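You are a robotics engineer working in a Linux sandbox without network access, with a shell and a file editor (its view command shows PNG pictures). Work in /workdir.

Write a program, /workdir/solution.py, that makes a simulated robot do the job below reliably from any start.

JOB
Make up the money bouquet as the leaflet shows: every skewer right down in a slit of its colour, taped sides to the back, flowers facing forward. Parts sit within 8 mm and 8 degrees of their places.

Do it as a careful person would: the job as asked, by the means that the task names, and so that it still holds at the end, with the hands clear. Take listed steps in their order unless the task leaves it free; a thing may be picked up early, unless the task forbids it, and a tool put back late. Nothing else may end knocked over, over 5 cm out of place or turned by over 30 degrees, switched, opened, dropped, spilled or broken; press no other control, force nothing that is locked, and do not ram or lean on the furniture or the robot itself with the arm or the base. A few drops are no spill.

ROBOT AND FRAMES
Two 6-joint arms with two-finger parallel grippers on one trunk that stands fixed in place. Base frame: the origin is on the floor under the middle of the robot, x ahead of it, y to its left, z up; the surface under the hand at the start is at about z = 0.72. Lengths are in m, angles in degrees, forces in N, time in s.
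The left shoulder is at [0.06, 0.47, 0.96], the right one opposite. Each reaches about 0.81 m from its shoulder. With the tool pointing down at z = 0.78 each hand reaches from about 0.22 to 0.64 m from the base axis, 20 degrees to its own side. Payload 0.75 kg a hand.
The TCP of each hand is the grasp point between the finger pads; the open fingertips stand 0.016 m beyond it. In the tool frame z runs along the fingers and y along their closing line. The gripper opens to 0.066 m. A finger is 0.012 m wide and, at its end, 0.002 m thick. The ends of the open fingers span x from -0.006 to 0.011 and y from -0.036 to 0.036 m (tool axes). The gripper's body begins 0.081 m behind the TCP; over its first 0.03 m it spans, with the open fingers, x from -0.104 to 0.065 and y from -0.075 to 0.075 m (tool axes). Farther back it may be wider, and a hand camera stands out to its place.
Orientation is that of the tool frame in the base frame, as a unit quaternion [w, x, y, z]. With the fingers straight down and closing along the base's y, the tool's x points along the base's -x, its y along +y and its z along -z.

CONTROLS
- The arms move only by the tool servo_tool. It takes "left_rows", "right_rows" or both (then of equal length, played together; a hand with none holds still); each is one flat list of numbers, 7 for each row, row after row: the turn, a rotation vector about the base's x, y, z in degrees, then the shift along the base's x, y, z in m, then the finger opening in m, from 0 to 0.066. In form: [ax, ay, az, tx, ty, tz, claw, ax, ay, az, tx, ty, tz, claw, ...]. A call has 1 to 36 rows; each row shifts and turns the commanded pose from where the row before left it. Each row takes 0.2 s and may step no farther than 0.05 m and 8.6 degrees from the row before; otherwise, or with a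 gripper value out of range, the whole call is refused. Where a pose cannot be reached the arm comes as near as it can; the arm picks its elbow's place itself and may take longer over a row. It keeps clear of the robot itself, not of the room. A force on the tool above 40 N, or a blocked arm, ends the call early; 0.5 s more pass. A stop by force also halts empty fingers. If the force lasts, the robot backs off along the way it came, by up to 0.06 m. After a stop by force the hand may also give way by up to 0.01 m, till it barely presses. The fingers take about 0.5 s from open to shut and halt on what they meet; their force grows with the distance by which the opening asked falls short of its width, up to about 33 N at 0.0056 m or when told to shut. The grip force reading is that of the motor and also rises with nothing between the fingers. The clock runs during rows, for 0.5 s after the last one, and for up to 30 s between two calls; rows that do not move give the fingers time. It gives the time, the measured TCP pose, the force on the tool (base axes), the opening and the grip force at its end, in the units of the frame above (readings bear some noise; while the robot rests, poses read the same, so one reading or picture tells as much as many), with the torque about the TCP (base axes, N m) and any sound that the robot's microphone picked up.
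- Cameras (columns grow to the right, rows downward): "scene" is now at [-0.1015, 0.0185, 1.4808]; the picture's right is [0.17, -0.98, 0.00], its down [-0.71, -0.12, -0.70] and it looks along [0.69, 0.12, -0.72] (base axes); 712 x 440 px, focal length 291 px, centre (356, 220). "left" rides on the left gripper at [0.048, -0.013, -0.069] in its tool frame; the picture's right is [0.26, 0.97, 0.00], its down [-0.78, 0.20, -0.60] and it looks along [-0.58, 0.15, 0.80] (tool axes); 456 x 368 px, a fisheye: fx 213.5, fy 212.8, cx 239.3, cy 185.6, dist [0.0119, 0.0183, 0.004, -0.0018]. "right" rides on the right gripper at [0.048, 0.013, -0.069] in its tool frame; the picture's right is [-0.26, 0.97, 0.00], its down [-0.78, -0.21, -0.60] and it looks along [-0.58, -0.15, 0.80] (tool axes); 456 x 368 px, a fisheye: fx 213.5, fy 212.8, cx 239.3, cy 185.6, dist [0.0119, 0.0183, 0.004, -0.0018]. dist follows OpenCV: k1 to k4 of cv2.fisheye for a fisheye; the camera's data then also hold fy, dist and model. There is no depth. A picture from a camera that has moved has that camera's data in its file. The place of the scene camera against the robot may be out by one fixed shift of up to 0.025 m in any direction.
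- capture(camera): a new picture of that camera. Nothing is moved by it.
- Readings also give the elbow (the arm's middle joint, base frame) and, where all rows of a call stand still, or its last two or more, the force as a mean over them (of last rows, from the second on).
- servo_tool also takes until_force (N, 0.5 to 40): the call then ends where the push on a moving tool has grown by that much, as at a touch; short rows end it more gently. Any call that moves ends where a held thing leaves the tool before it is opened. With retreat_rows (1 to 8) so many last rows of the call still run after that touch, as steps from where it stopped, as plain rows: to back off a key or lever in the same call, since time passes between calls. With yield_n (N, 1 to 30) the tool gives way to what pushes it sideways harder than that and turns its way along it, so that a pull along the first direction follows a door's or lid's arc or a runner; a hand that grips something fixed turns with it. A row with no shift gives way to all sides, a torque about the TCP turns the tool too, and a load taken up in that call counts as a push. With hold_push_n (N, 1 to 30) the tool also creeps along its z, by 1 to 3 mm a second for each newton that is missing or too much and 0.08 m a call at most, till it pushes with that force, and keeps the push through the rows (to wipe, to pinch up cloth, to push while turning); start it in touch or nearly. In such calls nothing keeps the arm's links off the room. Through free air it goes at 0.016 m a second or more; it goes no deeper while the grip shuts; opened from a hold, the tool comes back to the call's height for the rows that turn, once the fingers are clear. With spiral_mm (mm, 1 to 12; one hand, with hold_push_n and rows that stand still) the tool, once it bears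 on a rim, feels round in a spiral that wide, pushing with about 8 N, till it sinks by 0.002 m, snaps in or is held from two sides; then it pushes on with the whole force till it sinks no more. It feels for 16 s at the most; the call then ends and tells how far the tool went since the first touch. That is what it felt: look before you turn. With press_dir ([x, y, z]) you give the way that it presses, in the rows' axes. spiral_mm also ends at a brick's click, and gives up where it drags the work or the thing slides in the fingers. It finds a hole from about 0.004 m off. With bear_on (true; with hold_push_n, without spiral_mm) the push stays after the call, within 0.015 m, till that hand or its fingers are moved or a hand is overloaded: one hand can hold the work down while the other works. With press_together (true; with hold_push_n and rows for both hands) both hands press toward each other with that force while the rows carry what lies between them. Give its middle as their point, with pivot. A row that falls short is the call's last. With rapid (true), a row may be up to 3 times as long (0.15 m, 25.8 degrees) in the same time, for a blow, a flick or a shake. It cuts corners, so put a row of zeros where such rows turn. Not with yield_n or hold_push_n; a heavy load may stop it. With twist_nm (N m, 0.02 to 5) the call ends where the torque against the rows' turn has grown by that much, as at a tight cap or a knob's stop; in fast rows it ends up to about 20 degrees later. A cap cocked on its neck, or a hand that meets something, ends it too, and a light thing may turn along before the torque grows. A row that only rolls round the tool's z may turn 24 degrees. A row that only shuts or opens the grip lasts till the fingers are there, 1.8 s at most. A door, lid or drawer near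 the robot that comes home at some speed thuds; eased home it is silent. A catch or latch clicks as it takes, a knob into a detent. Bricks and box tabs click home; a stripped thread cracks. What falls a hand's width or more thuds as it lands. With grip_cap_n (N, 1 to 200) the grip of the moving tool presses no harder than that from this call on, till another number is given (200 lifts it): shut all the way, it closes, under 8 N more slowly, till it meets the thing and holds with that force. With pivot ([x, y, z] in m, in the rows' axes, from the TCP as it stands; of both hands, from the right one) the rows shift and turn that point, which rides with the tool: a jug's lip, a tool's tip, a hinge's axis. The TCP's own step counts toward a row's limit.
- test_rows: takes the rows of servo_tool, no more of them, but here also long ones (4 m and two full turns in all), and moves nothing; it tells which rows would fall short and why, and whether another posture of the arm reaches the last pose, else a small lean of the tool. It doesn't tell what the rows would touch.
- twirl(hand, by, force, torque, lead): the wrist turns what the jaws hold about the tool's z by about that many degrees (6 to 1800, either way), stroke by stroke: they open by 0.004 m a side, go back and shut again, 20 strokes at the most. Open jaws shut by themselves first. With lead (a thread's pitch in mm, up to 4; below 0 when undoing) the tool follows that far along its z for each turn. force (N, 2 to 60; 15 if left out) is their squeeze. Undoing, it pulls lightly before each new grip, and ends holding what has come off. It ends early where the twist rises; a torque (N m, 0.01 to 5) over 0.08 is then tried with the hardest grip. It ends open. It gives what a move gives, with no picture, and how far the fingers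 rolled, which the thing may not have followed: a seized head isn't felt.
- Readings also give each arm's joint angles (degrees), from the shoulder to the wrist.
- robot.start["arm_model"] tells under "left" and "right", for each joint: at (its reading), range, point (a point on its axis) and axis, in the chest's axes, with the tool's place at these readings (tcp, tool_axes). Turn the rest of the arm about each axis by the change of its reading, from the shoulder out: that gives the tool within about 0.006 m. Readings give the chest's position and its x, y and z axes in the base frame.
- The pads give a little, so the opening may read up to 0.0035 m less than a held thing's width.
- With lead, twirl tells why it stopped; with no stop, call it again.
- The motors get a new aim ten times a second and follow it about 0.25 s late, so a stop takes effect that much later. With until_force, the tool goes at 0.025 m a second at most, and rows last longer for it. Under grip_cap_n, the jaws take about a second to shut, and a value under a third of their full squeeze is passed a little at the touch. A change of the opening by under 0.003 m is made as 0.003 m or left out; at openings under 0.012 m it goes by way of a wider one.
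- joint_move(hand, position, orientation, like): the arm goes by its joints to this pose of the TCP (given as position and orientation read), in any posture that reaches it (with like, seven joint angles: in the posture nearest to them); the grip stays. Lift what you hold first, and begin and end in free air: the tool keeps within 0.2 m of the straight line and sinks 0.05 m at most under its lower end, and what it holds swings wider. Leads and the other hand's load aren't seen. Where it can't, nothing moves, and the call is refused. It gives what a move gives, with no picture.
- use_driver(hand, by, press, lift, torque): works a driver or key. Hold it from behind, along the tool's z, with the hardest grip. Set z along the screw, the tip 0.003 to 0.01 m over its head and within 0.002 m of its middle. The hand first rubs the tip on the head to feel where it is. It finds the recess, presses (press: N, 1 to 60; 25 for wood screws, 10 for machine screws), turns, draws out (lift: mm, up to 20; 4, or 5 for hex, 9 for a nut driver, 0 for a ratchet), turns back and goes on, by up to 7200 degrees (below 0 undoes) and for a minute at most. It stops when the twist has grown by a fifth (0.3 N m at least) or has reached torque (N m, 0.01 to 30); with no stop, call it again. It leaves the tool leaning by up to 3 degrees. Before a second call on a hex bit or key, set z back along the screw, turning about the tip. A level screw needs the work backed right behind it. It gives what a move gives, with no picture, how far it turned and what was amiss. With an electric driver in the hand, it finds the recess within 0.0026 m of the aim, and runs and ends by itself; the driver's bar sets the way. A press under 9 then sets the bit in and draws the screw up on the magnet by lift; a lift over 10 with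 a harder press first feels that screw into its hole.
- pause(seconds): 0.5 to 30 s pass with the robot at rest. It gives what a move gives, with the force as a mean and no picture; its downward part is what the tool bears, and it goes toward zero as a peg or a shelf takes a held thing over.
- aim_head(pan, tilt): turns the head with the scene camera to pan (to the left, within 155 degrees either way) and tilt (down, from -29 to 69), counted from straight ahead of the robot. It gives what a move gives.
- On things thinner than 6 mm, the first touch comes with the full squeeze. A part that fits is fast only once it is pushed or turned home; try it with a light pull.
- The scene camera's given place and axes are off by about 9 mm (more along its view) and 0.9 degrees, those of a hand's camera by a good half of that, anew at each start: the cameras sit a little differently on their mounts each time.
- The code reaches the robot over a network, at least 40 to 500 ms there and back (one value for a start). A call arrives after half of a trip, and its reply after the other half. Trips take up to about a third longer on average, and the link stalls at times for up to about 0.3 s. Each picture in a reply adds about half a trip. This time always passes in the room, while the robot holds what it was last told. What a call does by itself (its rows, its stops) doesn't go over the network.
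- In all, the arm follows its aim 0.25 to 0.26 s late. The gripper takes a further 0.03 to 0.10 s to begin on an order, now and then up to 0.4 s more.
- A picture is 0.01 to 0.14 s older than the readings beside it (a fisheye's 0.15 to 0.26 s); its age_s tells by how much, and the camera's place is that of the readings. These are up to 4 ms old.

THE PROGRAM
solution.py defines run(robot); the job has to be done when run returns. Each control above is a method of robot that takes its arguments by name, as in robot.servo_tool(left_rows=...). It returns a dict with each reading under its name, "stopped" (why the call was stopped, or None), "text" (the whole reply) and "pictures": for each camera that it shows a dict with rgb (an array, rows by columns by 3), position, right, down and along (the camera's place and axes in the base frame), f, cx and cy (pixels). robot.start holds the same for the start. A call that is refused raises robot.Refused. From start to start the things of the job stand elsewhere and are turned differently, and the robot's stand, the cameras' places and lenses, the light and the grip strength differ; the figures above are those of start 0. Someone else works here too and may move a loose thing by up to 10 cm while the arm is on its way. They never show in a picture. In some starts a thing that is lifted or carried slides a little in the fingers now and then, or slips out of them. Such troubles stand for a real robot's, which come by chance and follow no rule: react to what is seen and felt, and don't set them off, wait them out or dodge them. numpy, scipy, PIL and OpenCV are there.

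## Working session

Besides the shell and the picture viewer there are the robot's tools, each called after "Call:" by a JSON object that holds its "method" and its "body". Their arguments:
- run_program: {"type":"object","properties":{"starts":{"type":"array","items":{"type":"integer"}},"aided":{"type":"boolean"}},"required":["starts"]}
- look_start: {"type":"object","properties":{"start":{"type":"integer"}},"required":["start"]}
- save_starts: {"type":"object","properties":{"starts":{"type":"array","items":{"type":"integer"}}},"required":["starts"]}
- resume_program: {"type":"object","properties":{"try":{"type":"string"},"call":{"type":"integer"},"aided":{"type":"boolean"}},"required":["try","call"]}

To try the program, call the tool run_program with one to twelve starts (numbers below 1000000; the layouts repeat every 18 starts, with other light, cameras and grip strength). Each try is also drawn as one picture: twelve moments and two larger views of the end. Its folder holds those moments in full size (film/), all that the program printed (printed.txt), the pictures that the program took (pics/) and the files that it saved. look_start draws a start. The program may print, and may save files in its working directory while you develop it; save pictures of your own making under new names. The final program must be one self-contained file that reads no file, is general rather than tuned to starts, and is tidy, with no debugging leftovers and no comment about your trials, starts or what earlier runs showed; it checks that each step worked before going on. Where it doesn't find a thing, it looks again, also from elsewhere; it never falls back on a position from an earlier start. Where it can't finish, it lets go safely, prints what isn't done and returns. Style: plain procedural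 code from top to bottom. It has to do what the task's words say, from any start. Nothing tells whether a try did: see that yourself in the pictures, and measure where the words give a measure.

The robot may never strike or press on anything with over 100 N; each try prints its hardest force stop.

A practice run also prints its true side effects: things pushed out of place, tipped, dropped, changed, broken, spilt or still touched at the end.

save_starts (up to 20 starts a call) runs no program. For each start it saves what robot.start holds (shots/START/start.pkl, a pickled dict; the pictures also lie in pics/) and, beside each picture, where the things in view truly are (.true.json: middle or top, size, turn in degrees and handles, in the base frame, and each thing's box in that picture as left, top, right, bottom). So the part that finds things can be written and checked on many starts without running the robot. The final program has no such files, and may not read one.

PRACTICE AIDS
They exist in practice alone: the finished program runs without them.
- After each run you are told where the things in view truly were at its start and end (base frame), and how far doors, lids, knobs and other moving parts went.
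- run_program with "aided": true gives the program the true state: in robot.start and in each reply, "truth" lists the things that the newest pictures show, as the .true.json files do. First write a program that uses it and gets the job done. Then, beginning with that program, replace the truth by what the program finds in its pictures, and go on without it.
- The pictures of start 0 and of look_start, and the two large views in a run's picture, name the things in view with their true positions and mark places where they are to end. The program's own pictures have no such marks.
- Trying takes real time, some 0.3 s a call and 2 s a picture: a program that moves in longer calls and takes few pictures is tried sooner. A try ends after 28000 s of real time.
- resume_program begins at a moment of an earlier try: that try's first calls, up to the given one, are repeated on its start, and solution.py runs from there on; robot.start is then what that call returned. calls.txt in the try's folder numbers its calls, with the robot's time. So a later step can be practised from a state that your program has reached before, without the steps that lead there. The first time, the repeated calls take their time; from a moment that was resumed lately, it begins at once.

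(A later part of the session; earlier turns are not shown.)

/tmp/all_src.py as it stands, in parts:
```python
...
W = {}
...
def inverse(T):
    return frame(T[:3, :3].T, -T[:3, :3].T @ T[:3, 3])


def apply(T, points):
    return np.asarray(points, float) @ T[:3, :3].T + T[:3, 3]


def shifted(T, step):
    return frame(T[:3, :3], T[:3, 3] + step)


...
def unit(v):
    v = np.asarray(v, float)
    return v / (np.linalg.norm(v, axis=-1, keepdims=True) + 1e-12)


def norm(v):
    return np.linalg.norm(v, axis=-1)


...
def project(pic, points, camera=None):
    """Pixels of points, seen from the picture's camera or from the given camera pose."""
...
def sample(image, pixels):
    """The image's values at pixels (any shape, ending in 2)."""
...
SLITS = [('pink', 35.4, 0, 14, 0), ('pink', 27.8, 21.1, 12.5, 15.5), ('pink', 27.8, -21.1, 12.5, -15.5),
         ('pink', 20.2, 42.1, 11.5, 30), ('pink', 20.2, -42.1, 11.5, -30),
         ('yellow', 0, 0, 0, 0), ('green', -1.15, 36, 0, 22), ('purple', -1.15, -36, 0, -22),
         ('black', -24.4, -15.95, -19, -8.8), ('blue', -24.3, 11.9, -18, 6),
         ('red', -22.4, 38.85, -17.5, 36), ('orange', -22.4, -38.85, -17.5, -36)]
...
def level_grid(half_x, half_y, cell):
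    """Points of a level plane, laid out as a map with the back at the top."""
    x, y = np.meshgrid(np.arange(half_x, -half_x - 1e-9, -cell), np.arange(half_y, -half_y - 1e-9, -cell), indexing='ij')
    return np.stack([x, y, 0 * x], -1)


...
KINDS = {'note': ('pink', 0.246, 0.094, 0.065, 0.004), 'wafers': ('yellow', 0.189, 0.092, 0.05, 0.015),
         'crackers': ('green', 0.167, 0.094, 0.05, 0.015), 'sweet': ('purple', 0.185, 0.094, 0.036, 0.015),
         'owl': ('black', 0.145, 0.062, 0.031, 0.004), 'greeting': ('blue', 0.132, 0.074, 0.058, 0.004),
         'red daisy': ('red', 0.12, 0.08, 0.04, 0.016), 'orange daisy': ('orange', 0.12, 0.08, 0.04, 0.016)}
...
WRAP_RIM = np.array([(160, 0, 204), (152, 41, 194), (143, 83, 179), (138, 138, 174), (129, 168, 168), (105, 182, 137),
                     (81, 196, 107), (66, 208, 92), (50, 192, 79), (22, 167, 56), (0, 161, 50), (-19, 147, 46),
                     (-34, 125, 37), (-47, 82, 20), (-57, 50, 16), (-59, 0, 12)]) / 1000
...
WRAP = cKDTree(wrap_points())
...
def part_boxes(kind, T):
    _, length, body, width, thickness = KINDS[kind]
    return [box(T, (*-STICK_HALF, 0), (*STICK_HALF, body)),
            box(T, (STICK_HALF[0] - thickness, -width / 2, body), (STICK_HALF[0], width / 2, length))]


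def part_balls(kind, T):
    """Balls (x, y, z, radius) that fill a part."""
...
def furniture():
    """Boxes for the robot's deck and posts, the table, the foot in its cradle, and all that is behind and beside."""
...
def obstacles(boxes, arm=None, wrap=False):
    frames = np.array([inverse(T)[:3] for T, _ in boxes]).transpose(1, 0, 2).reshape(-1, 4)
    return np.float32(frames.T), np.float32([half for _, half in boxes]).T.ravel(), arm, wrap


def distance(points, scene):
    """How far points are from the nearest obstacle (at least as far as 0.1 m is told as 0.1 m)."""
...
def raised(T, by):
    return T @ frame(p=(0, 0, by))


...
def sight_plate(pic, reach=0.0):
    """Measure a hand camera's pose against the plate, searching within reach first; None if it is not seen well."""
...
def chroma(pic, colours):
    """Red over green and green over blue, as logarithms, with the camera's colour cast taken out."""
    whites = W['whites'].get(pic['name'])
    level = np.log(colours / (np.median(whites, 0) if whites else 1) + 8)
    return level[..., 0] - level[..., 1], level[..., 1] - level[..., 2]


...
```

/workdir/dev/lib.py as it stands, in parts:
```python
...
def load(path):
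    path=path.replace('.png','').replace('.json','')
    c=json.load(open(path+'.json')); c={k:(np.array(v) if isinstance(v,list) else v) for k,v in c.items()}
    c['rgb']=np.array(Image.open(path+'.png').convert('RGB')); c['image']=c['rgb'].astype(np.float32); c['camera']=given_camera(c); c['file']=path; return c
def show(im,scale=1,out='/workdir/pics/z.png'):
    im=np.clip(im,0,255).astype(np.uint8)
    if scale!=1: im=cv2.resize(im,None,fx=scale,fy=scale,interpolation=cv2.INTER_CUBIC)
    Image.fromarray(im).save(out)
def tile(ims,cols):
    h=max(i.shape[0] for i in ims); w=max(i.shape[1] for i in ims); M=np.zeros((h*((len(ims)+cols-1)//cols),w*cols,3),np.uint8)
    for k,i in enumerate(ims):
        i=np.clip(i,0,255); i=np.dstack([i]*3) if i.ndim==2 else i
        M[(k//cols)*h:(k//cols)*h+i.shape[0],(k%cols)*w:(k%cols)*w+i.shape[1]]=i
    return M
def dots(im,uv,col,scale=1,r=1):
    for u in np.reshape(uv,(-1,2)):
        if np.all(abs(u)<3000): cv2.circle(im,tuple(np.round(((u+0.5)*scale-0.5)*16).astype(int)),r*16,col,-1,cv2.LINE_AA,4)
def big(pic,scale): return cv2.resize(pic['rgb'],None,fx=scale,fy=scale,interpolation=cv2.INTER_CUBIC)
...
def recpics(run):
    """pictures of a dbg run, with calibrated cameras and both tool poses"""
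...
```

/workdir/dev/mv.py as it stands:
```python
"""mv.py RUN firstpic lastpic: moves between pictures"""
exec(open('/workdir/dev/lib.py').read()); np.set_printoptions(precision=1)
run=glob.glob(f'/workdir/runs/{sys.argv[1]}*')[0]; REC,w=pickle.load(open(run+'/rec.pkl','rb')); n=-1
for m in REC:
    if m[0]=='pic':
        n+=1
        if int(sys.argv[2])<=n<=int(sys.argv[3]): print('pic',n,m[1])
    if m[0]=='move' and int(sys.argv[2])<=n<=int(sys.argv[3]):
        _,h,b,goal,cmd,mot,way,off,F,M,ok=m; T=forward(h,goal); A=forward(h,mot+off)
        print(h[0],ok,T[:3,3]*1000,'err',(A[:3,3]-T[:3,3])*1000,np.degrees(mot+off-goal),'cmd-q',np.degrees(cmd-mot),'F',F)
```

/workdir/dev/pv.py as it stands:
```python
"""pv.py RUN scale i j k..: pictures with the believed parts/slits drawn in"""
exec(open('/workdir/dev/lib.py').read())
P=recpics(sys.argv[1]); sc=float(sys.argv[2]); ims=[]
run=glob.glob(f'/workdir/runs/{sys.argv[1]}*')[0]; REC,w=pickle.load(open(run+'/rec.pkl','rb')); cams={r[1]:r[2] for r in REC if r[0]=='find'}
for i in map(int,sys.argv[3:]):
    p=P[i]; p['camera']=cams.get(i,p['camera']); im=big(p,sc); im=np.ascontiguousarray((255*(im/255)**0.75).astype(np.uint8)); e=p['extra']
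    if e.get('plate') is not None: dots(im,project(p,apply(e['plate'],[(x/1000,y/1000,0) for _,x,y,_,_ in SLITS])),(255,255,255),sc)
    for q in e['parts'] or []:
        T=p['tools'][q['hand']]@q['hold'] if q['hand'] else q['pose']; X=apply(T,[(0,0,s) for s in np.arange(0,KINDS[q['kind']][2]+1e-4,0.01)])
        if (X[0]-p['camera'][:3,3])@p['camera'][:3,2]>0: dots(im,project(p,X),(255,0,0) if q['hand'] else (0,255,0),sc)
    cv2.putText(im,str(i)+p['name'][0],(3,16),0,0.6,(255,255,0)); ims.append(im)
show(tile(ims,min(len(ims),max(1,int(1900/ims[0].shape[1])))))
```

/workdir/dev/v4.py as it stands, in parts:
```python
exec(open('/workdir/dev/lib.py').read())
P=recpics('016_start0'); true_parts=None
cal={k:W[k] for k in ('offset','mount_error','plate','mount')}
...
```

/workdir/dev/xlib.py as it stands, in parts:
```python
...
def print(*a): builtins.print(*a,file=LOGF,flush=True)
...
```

```bash
cd /workdir && sed 's/  */ /g; s/\[ /[/g' runs/024_start0/log.txt | awk '/CHECK 176/{f=1} f' | grep -v -E '^ (up|shut|push|open) ' | cut -c1-190
```

```text
CHECK 176 2 t 272.6 real 259 cpu 14
 jm l True 1.4s [9.3 -9.4 12.9 9.2 -23.8 2.1] err [-0.2 0.9 -0.9 2.2 0.3 -2.4] None
 fit 1 rot [1.2 0. 0. ] tip [0. -0.6 -0. ] sd 4.0 4.0 2
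 fit 2 rot [1.1 -1.1 0. ] tip [1.8 -0.7 -0. ] sd 0.6 4.0 22
 examine l True pic 50 true-est [0.6 3. 0.1] tilt 1/2 yaw -90 z0 726
SLIT 2 note left 2.1 face(s226,a75,f) > front(s52,p30,u)
 home l 5 [-0.2 0.2 -0. ]
 grip l 0.0 32.8
 fit 1 rot [0.6 -1.3 0. ] tip [0.8 0.4 0. ] sd 5.0 5.0 2
 fit 2 rot [0.1 -1.6 -0. ] tip [-0.4 2.8 0.8] sd 0.5 0.6 23
 examine r True pic 52 true-est [1.1 5.1 -8.5] tilt 66/64 yaw -7 z0 823
 home r 5 [-0.2 -0.2 0.4]
 grip r 0.0048 33.1
 fit 1 rot [0.5 -0.5 -0. ] tip [1.5 0.4 2.2] sd 3.7 2.1 3
 fit 2 rot [0.7 1.7 -0. ] tip [4.1 -0. 1.4] sd 0.4 0.7 33
 examine l True pic 54 true-est [-1.9 3.4 -5. ] tilt 21/22 yaw -94 z0 816
 home r 4 [-0.6 0.7 -0.3]
 fit 1 rot [-0.3 -0.1 0. ] tip [0.1 -1. 1.7] sd 1.5 1.2 3
 home r 3 [0.1 0.9 -2.3]
 enter True [0.5 0.3 0.6] [0.9 -0.4 -1. ] [0.9 -0.3 -3.7] [1.2 -0.2 -3.5] [1.3 -0. -3.5] [1.3 -0. -3.5] [1.2 0. -3.5] [-0. -0.2 -3.9] [0.2 -1.1 -6.3] F [-2.8, -6.3, 2.3]
 depth 0.03
 in tip [0.2 -1.1 -6.3] rot [-1. -0.8 -0.7] F [-3.2 -5.6 3.3] M [-8. 2. 8.] w 0.0048 TRUE [-0.5 3.9 -8.1] [0.537, -0.028, 0.906] 18 -95.0 0.781
 home r 5 [2.3 1.2 7.5]
 grip r 0.0061 5.5
 home r 5 [-5.6 7.1 0.4]
 grip r 0.0 12.2
 end tip [0. 0. -36.] rot [0. 0. 0.] F [3.1 2.8 -3. ] M [-0. 7. 3.] w 0.0141 TRUE [1.9 0. -33. ] [0.534, -0.025, 0.881] 20 -93.0 0.757
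CHECK 302 3 t 482.5 real 505 cpu 23
 fit 1 rot [0. 0. 0.] tip [0.5 -1.8 -0. ] sd 4.0 4.0 2
 fit 2 rot [0.1 -0.8 0. ] tip [1.2 -1.8 0. ] sd 0.7 4.0 22
 examine l True pic 80 true-est [0.4 1.9 0. ] tilt 1/1 yaw -90 z0 726
SLIT 3 note left 1.2 face(s226,a105,f)
 home l 5 [-0.5 -0. -3.3]
 grip l 0.0 32.7
 fit 1 rot [0.5 0.2 0. ] tip [-0.1 1. 3.5] sd 4.0 0.7 3
 fit 2 rot [0.4 0.5 -0. ] tip [2.7 2.5 3.5] sd 0.5 0.5 33
 examine r True pic 83 true-est [-1.4 0.9 -4.1] tilt 31/32 yaw -85 z0 810
 home l 2 [0.6 -0.7 -1. ]
 fit 1 rot [0.1 -0. 0. ] tip [-0.1 0.5 1.7] sd 1.5 0.8 3
 home l 3 [-0.4 -0.2 -0.8]
 enter True [-0.3 0.3 2.1] [-1.3 -2.4 1.5] [1.4 -3.4 1.8] [2.7 -0.6 0.4] [2.5 1.3 0.4] [2.4 1.6 0.3] [0.1 3.2 0.4] [-0.6 3.4 0.4] [-0.6 3.2 -0. ] [-2.4 -7.1 -1.6] [-2.7 -6.5 -2.5] [-3.2 1.5 
 depth 0.038
 in tip [-3.2 1.5 -7.3] rot [-0.5 0.2 0.3] F [3.8 -3.3 4. ] M [-18. 15. -3.] w 0.0 TRUE [-4.4 -5. -8.8] [0.522, 0.115, 0.897] 36 -82.0 0.779
 home l 5 [0.4 0.8 -4.7]
 grip l 0.0 0.1
 home l 5 [-0.4 -0.9 1. ]
 grip l 0.0006 0.1
 end tip [0. 0. -36.] rot [0. 0. 0.] F [1. 0.5 -2.2] M [-7. -9. 5.] w 0.0126 TRUE [9.7 -41.5 -45.5] [0.533, 0.065, 0.881] 20 -87.0 0.757
CHECK 394 4 t 629.2 real 636 cpu 29
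 fit 1 rot [0. -0. 0.] tip [-0. -0.1 -0. ] sd 4.0 4.0 2
 fit 2 rot [-0.2 0.1 0. ] tip [4. -1.4 -0. ] sd 4.0 4.0 22
 fit 3 rot [-0.2 -0.6 0. ] tip [4.2 -1.3 0. ] sd 0.7 4.0 222
 examine l True pic 103 true-est [-2.9 2.8 -0. ] tilt 1/1 yaw -90 z0 725
SLIT 4 note left 1.9 face(s189,a150,u) > face(s226,a60,u)
 home l 5 [0.4 0.3 0.3]
 grip l 0.0029 32.9
 examine r False pic 107 true-est [0.9 43.8 12.9] tilt 45/3 yaw -90 z0 810
Traceback (most recent call last):
 File "solution.py", line 1417, in run
 try: experiment(Spy(robot))
 ~~~~~~~~~~^^^^^^^^^^^^
 File "solution.py", line 1505, in experiment
 for takes in chain[1:]: pass_on(part,takes)
 ~~~~~~~^^^^^^^^^^^^
 File "solution.py", line 1317, in pass_on
 raise Trouble('it is not in the hand as expected')
<run_path>.Trouble: it is not in the hand as expected
```

View /workdir/runs/024_start0/film.png

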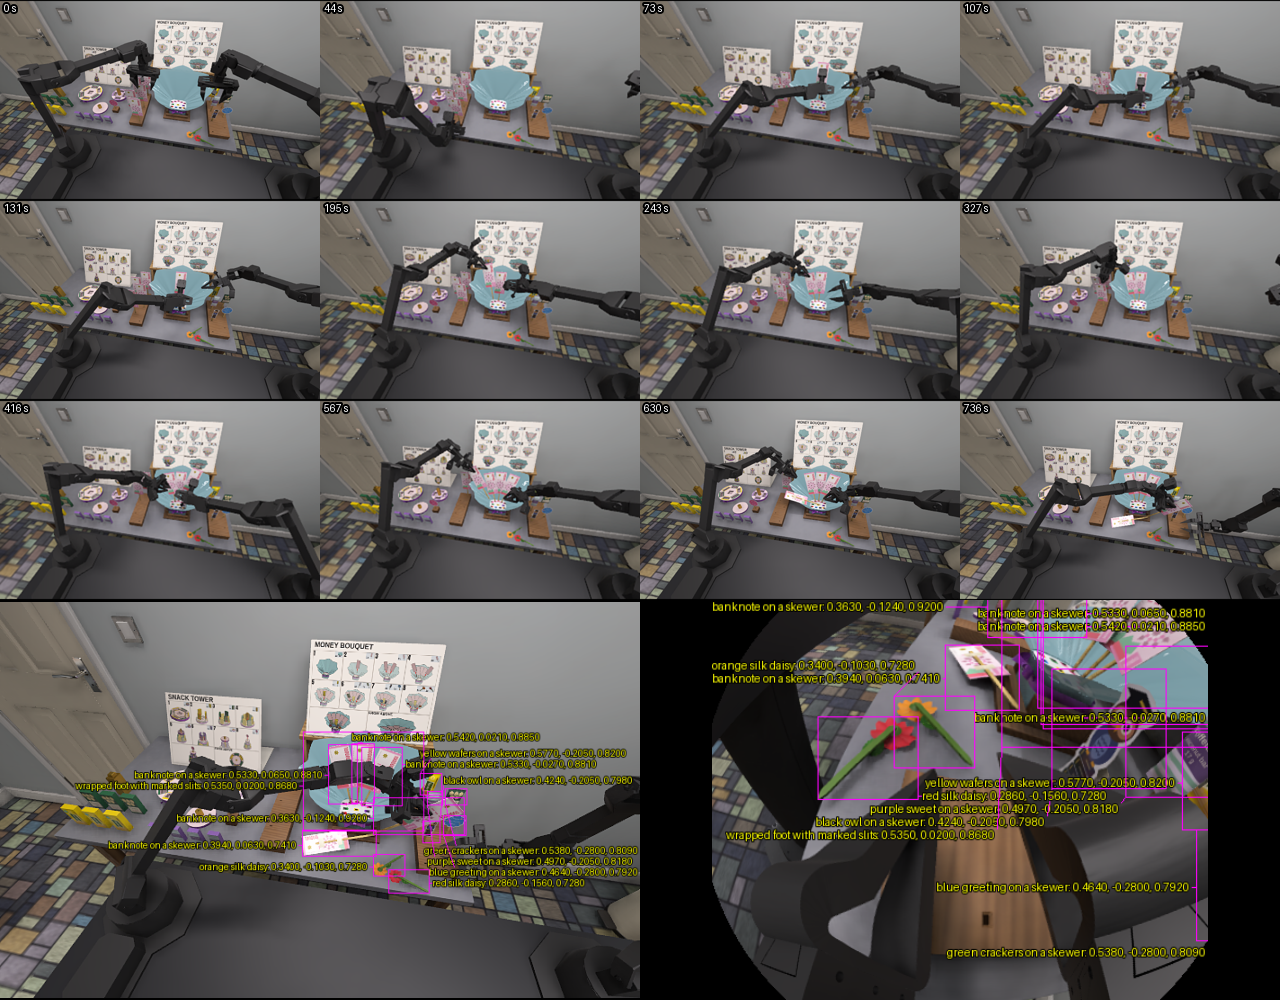

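```bash
cd /workdir && python3 dev/pv.py 024 1.0 83 84 85 88 103 104 105 107; python3 dev/mv.py 024 103 104 | cut -c1-200
```

```text
pic 103 left
l True [603.2 373.3 916.7] err [1.4 1.6 3.2] [-0.2 -0.2 -0.3 -1.6  0.   1.3] cmd-q [ 0.2 -0.1 -0.8  2.   0.1 -1.5] F [-1.9, 1.1, 0.9]
l True [583.9 317.4 944.4] err [ 1.3  0.2 -0.3] [ 0.1  0.3 -0.9 -0.6  0.3  0. ] cmd-q [-0.2 -0.7 -0.2  0.8 -0.  -0.2] F [-4.3, -0.6, 0.4]
l True [584.1 294.  931. ] err [-0.8  1.2  0.6] [-0.1 -0.2  0.2 -0.   0.1  0.1] cmd-q [ 0.2 -0.4  0.3  0.7 -0.6 -0.3] F [0.1, -0.5, 1.5]
l True [584.4 269.9 964.2] err [ 3.3 -3.  20. ] [ 0.2 -1.  -1.7  0.5  0.5  0.2] cmd-q [-0.1 -2.2 -0.4  0.3  0.1  0. ] F [0.5, 0.2, -2.7]
l True [ 360.5 -149.1  969.2] err [-1.2 -4.2  6.2] [ 0.2  0.3 -1.3  0.1  0.3  0.5] cmd-q [-0.1 -0.6 -0.3  0.3 -0.5 -0.3] F [-2.6, 2.5, 0.0]
pic 104 left
r True [ 308.  -209.2  860.3] err [-5.3  4.3 -5.4] [ 1.   0.9 -0.2 -0.3 -0.3  0.3] cmd-q [-0.5 -0.7 -0.6 -0.4 -0.3 -0.3] F [-0.9, -0.4, -0.9]
```

View /workdir/pics/z.png

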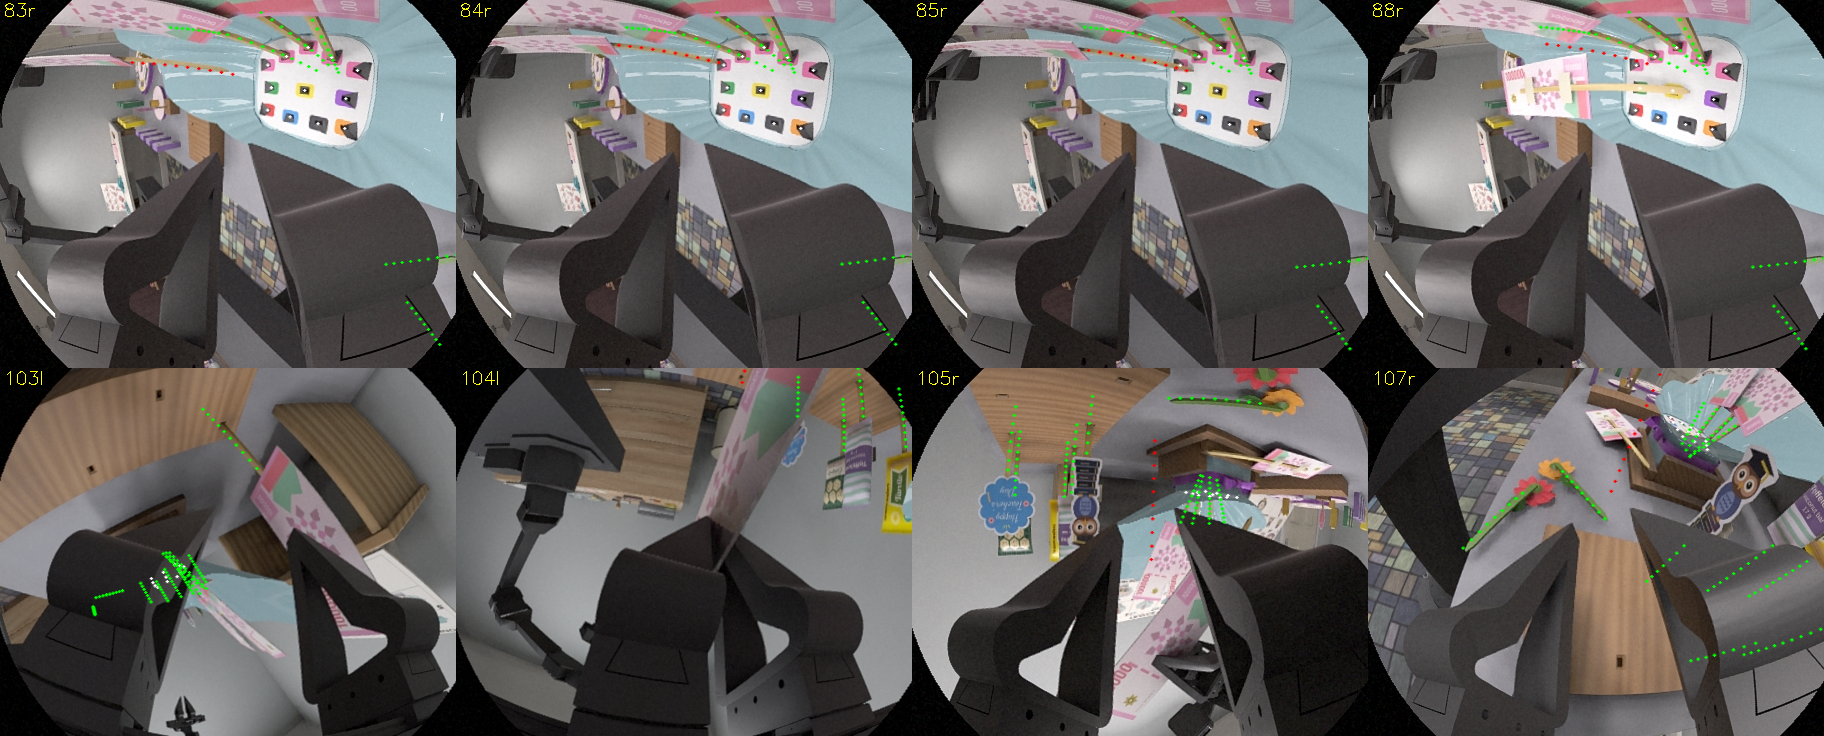

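```bash
cd /workdir && cat > /tmp/a.py <<'EOF'
exec(open('/workdir/dev/lib.py').read())
P=recpics('024'); e=P[104]['extra']; part=[p for p in e['parts'] if p['hand']][0]; T=part['pose']; print(T[:3,3]-W['plate'][:3,3])
for up in (0,0.03,0.047,0.067,0.1):
    b=part_balls('note',raised(T,up)); d=WRAP.query(apply(inverse(W['plate']),b[:,:3]))[0]-b[:,3]; print(up,d.min()*1000,(b[d.argmin(),:3]-W['plate'][:3,3])*1000)
ims=[]
for i in (100,101,102,103):
    p=P[i]; im=big(p,1.3 if p['name']!='scene' else 1); sc=1.3 if p['name']!='scene' else 1
    rim=np.array([np.interp(np.linspace(0,15,46),range(16),c) for c in WRAP_RIM.T]).T; rim=np.vstack([rim,rim*(1,-1,1)]); dots(im,project(p,apply(W['plate'],rim)),(255,0,0),sc); ims.append(im)
show(tile(ims[1:],3))
EOF
python3 /tmp/a.py
```

```text
[ 0.1   0.23 -0.08]
0 12.842116573622368 [ 95.8  206.77 112.51]
0.03 13.722126654757776 [ 95.86 206.75 106.51]
0.047 14.059436690603427 [ 95.87 206.74 105.51]
0.067 13.435718876852878 [ 95.85 206.75 107.51]
0.1 13.770628481187215 [ 95.69 206.82 122.51]
```

View /workdir/pics/z.png

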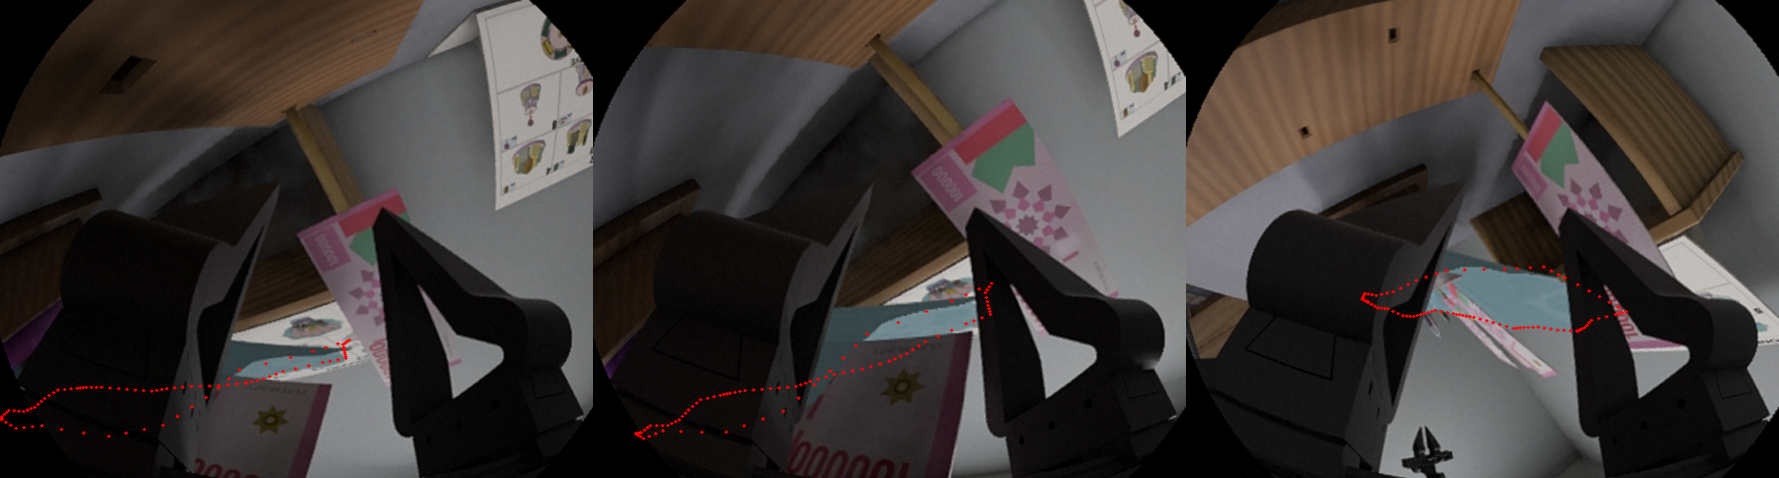

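```bash
cd /workdir && cat > /tmp/a.py <<'EOF'
exec(open('/workdir/dev/lib.py').read())
P=recpics('016_start0'); out=[]
c=[]
for i,p in enumerate(P):
    if p['name']=='scene': continue
    e=apply(inverse(W['plate']),p['camera'][:3,3])
    if norm(e)<0.2: c.append((norm(e),i,e))
for d,i,e in sorted(c)[:6]:
    p=P[i]; s=sight_plate(p,0.02)
    if not s: continue
    G=level_grid(0.046,0.062,0.0002); im=np.ascontiguousarray(sample(p['image'],project(p,G,s[0])).astype(np.uint8))
    for _,x,y,b,l in SLITS: cv2.drawMarker(im,(int(round((62-y)/0.2)),int(round((46-x)/0.2))),(0,255,255),cv2.MARKER_CROSS,10)
    cv2.putText(im,str(np.round(s[0][:3,3]*1000)),(3,16),0,0.6,(255,0,0)); out.append(im)
show(tile(out,3))
EOF
python3 /tmp/a.py; python3 - <<'EOF'
import json,glob,collections
C=collections.Counter()
for f in glob.glob('/workdir/shots/*/pics/*.true.json'):
    for t in json.load(open(f))['things']:
        if 'skewer' in t['name'] or 'foot' in t['name']: C[t['name'][:10],t['yaw']]+=1
print(C)
EOF
```

```text
Counter({('banknote o', -90.0): 270, ('yellow waf', -90.0): 54, ('green crac', -90.0): 54, ('purple swe', -90.0): 54, ('blue greet', -90.0): 54, ('black owl ', -90.0): 54, ('wrapped fo', -90.0): 45})
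```

View /workdir/pics/z.png

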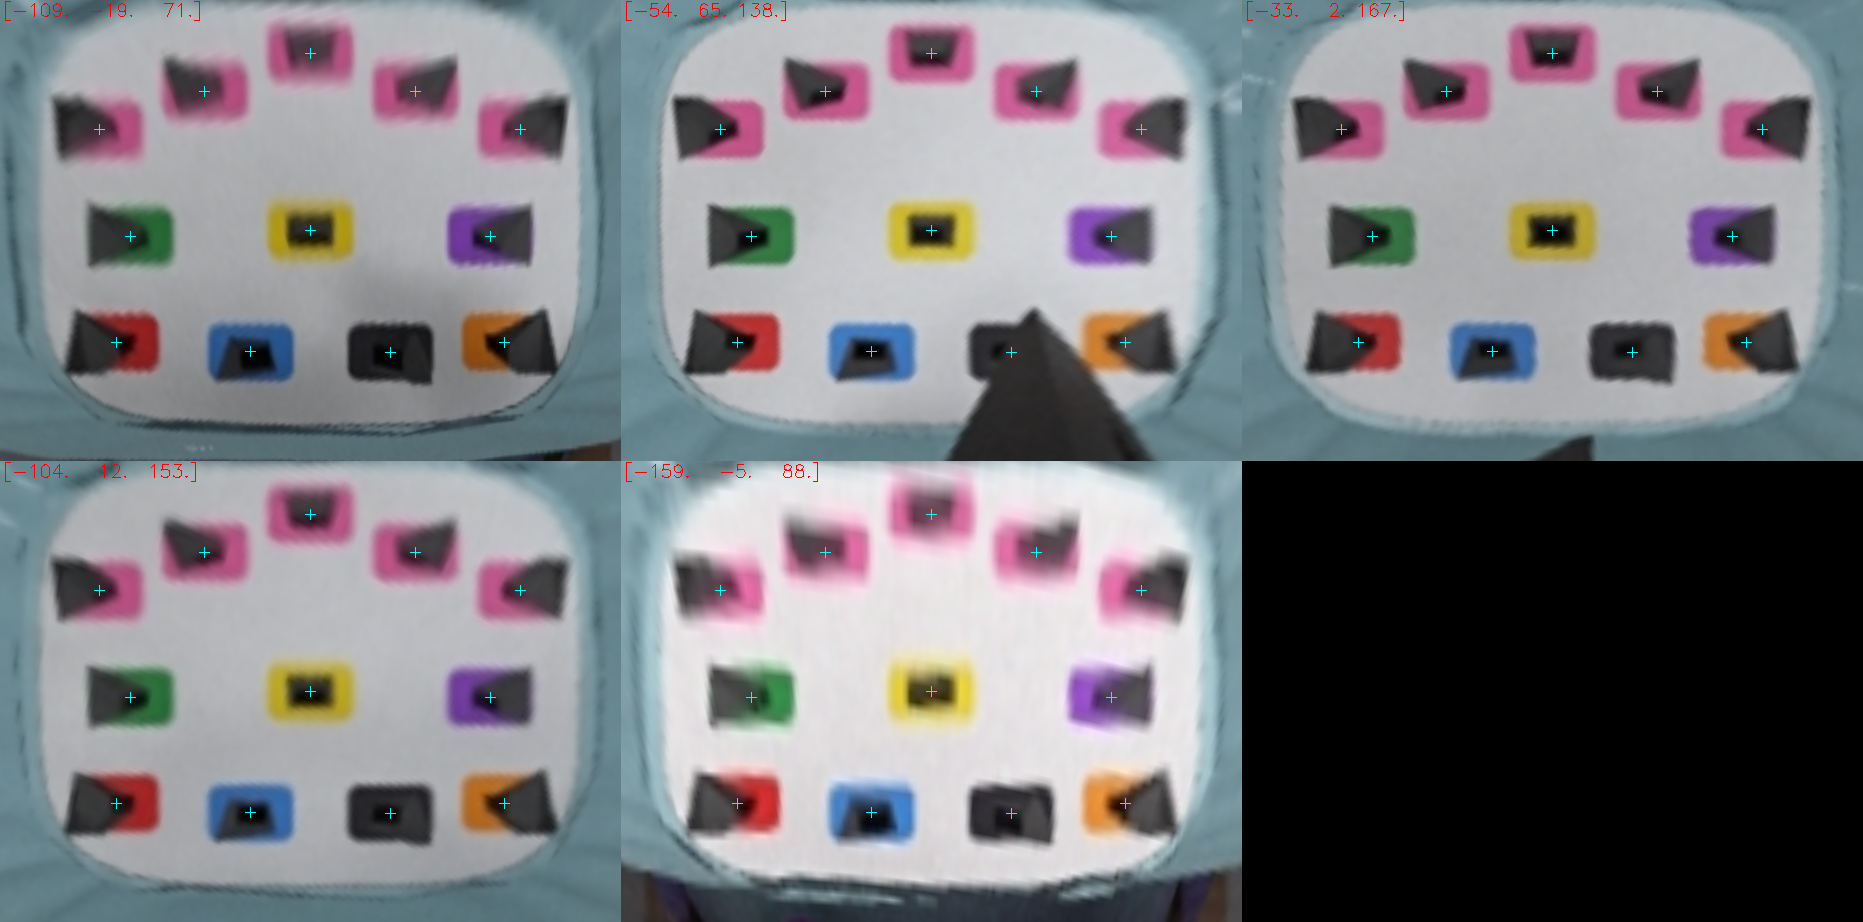

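```bash
cd /workdir && cat > /tmp/a.py <<'EOF'
exec(open('/workdir/dev/lib.py').read())
import matplotlib
EOF
python3 /tmp/a.py 2>&1 | tail -1; cat > /tmp/a.py <<'EOF'
exec(open('/workdir/dev/lib.py').read())
rows=[]; plots=[]
for run,st in (('016_start0',0),('016_start7',7)):
    P=recpics(run); tr={}
    for p in P:
        for t in p['extra'].get('truth') or []: tr[t['name'],tuple(t['centre'])]=t
    foot=[t for t in tr.values() if t['name'].startswith('wrapped')][0]['centre']; off=W['plate'][:3,3]-(foot[0]-0.049,foot[1],0.797)
    parts=[q for q in map(true_part,[t for t in tr.values() if 'carton' not in t['name']]) if q]; W['parts']=parts; W['racks']=[]; ims=[]; pl=[]
    for kind in KINDS:
        q=min((q for q in parts if q['kind']==kind),key=lambda q:q['pose'][0,3]); T=shifted(q['pose'],off); _,L,b,w,th=KINDS[kind]
        y,z=np.meshgrid(np.arange(0.035,-0.035,-0.0007),np.arange(L+0.005,L-0.16,-0.0007)); X=apply(T,np.dstack([0*y+0.0012-th/2,y,z])); c=apply(T,(0,0,(L+b)/2))
        sc=obstacles([bx for o in parts if o is not q for bx in part_boxes(o['kind'],shifted(o['pose'],off))]+furniture()[3:5],None,True); best=[]
        for i,p in enumerate(P):
            if p['name']=='scene': continue
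            e=p['camera'][:3,3]; d=unit(c-e); f=d@T[:3,0]*(-1 if 'daisy' in kind else 1)
            if d@p['camera'][:3,2]>0.72 and f>0.3 and distance(np.linspace(e,c,80)[:-3],sc).min()>0.008: best.append((norm(c-e)/f,i))
        chart=np.zeros((236,200,3),np.uint8); cv2.line(chart,(80,0),(80,236),(90,90,90)); cv2.line(chart,(0,160),(200,160),(90,90,90))
        for _,i in sorted(best)[:2]+[(0,-1)]*(2-len(best)):
            im=sample(P[i]['image'],project(P[i],X)); ims.append(im)
            if i>0:
                px=im[(abs(y)<w*0.4)&(z>b+0.004)&(z<L-0.004)]; a,bb=chroma(P[i],px)
                for k in range(0,len(px),3): cv2.circle(chart,(int(80+a[k]*80),int(160-bb[k]*80)),0,tuple(float(v) for v in np.minimum(px[k]*1.4+20,255)),-1)
        pl.append(chart)
    rows+= [tile(ims,16),tile(pl,8)]
show(np.vstack([r[:,:1600] for r in rows]))
EOF
python3 /tmp/a.py
```

```text
ModuleNotFoundError: No module named 'matplotlib'
```

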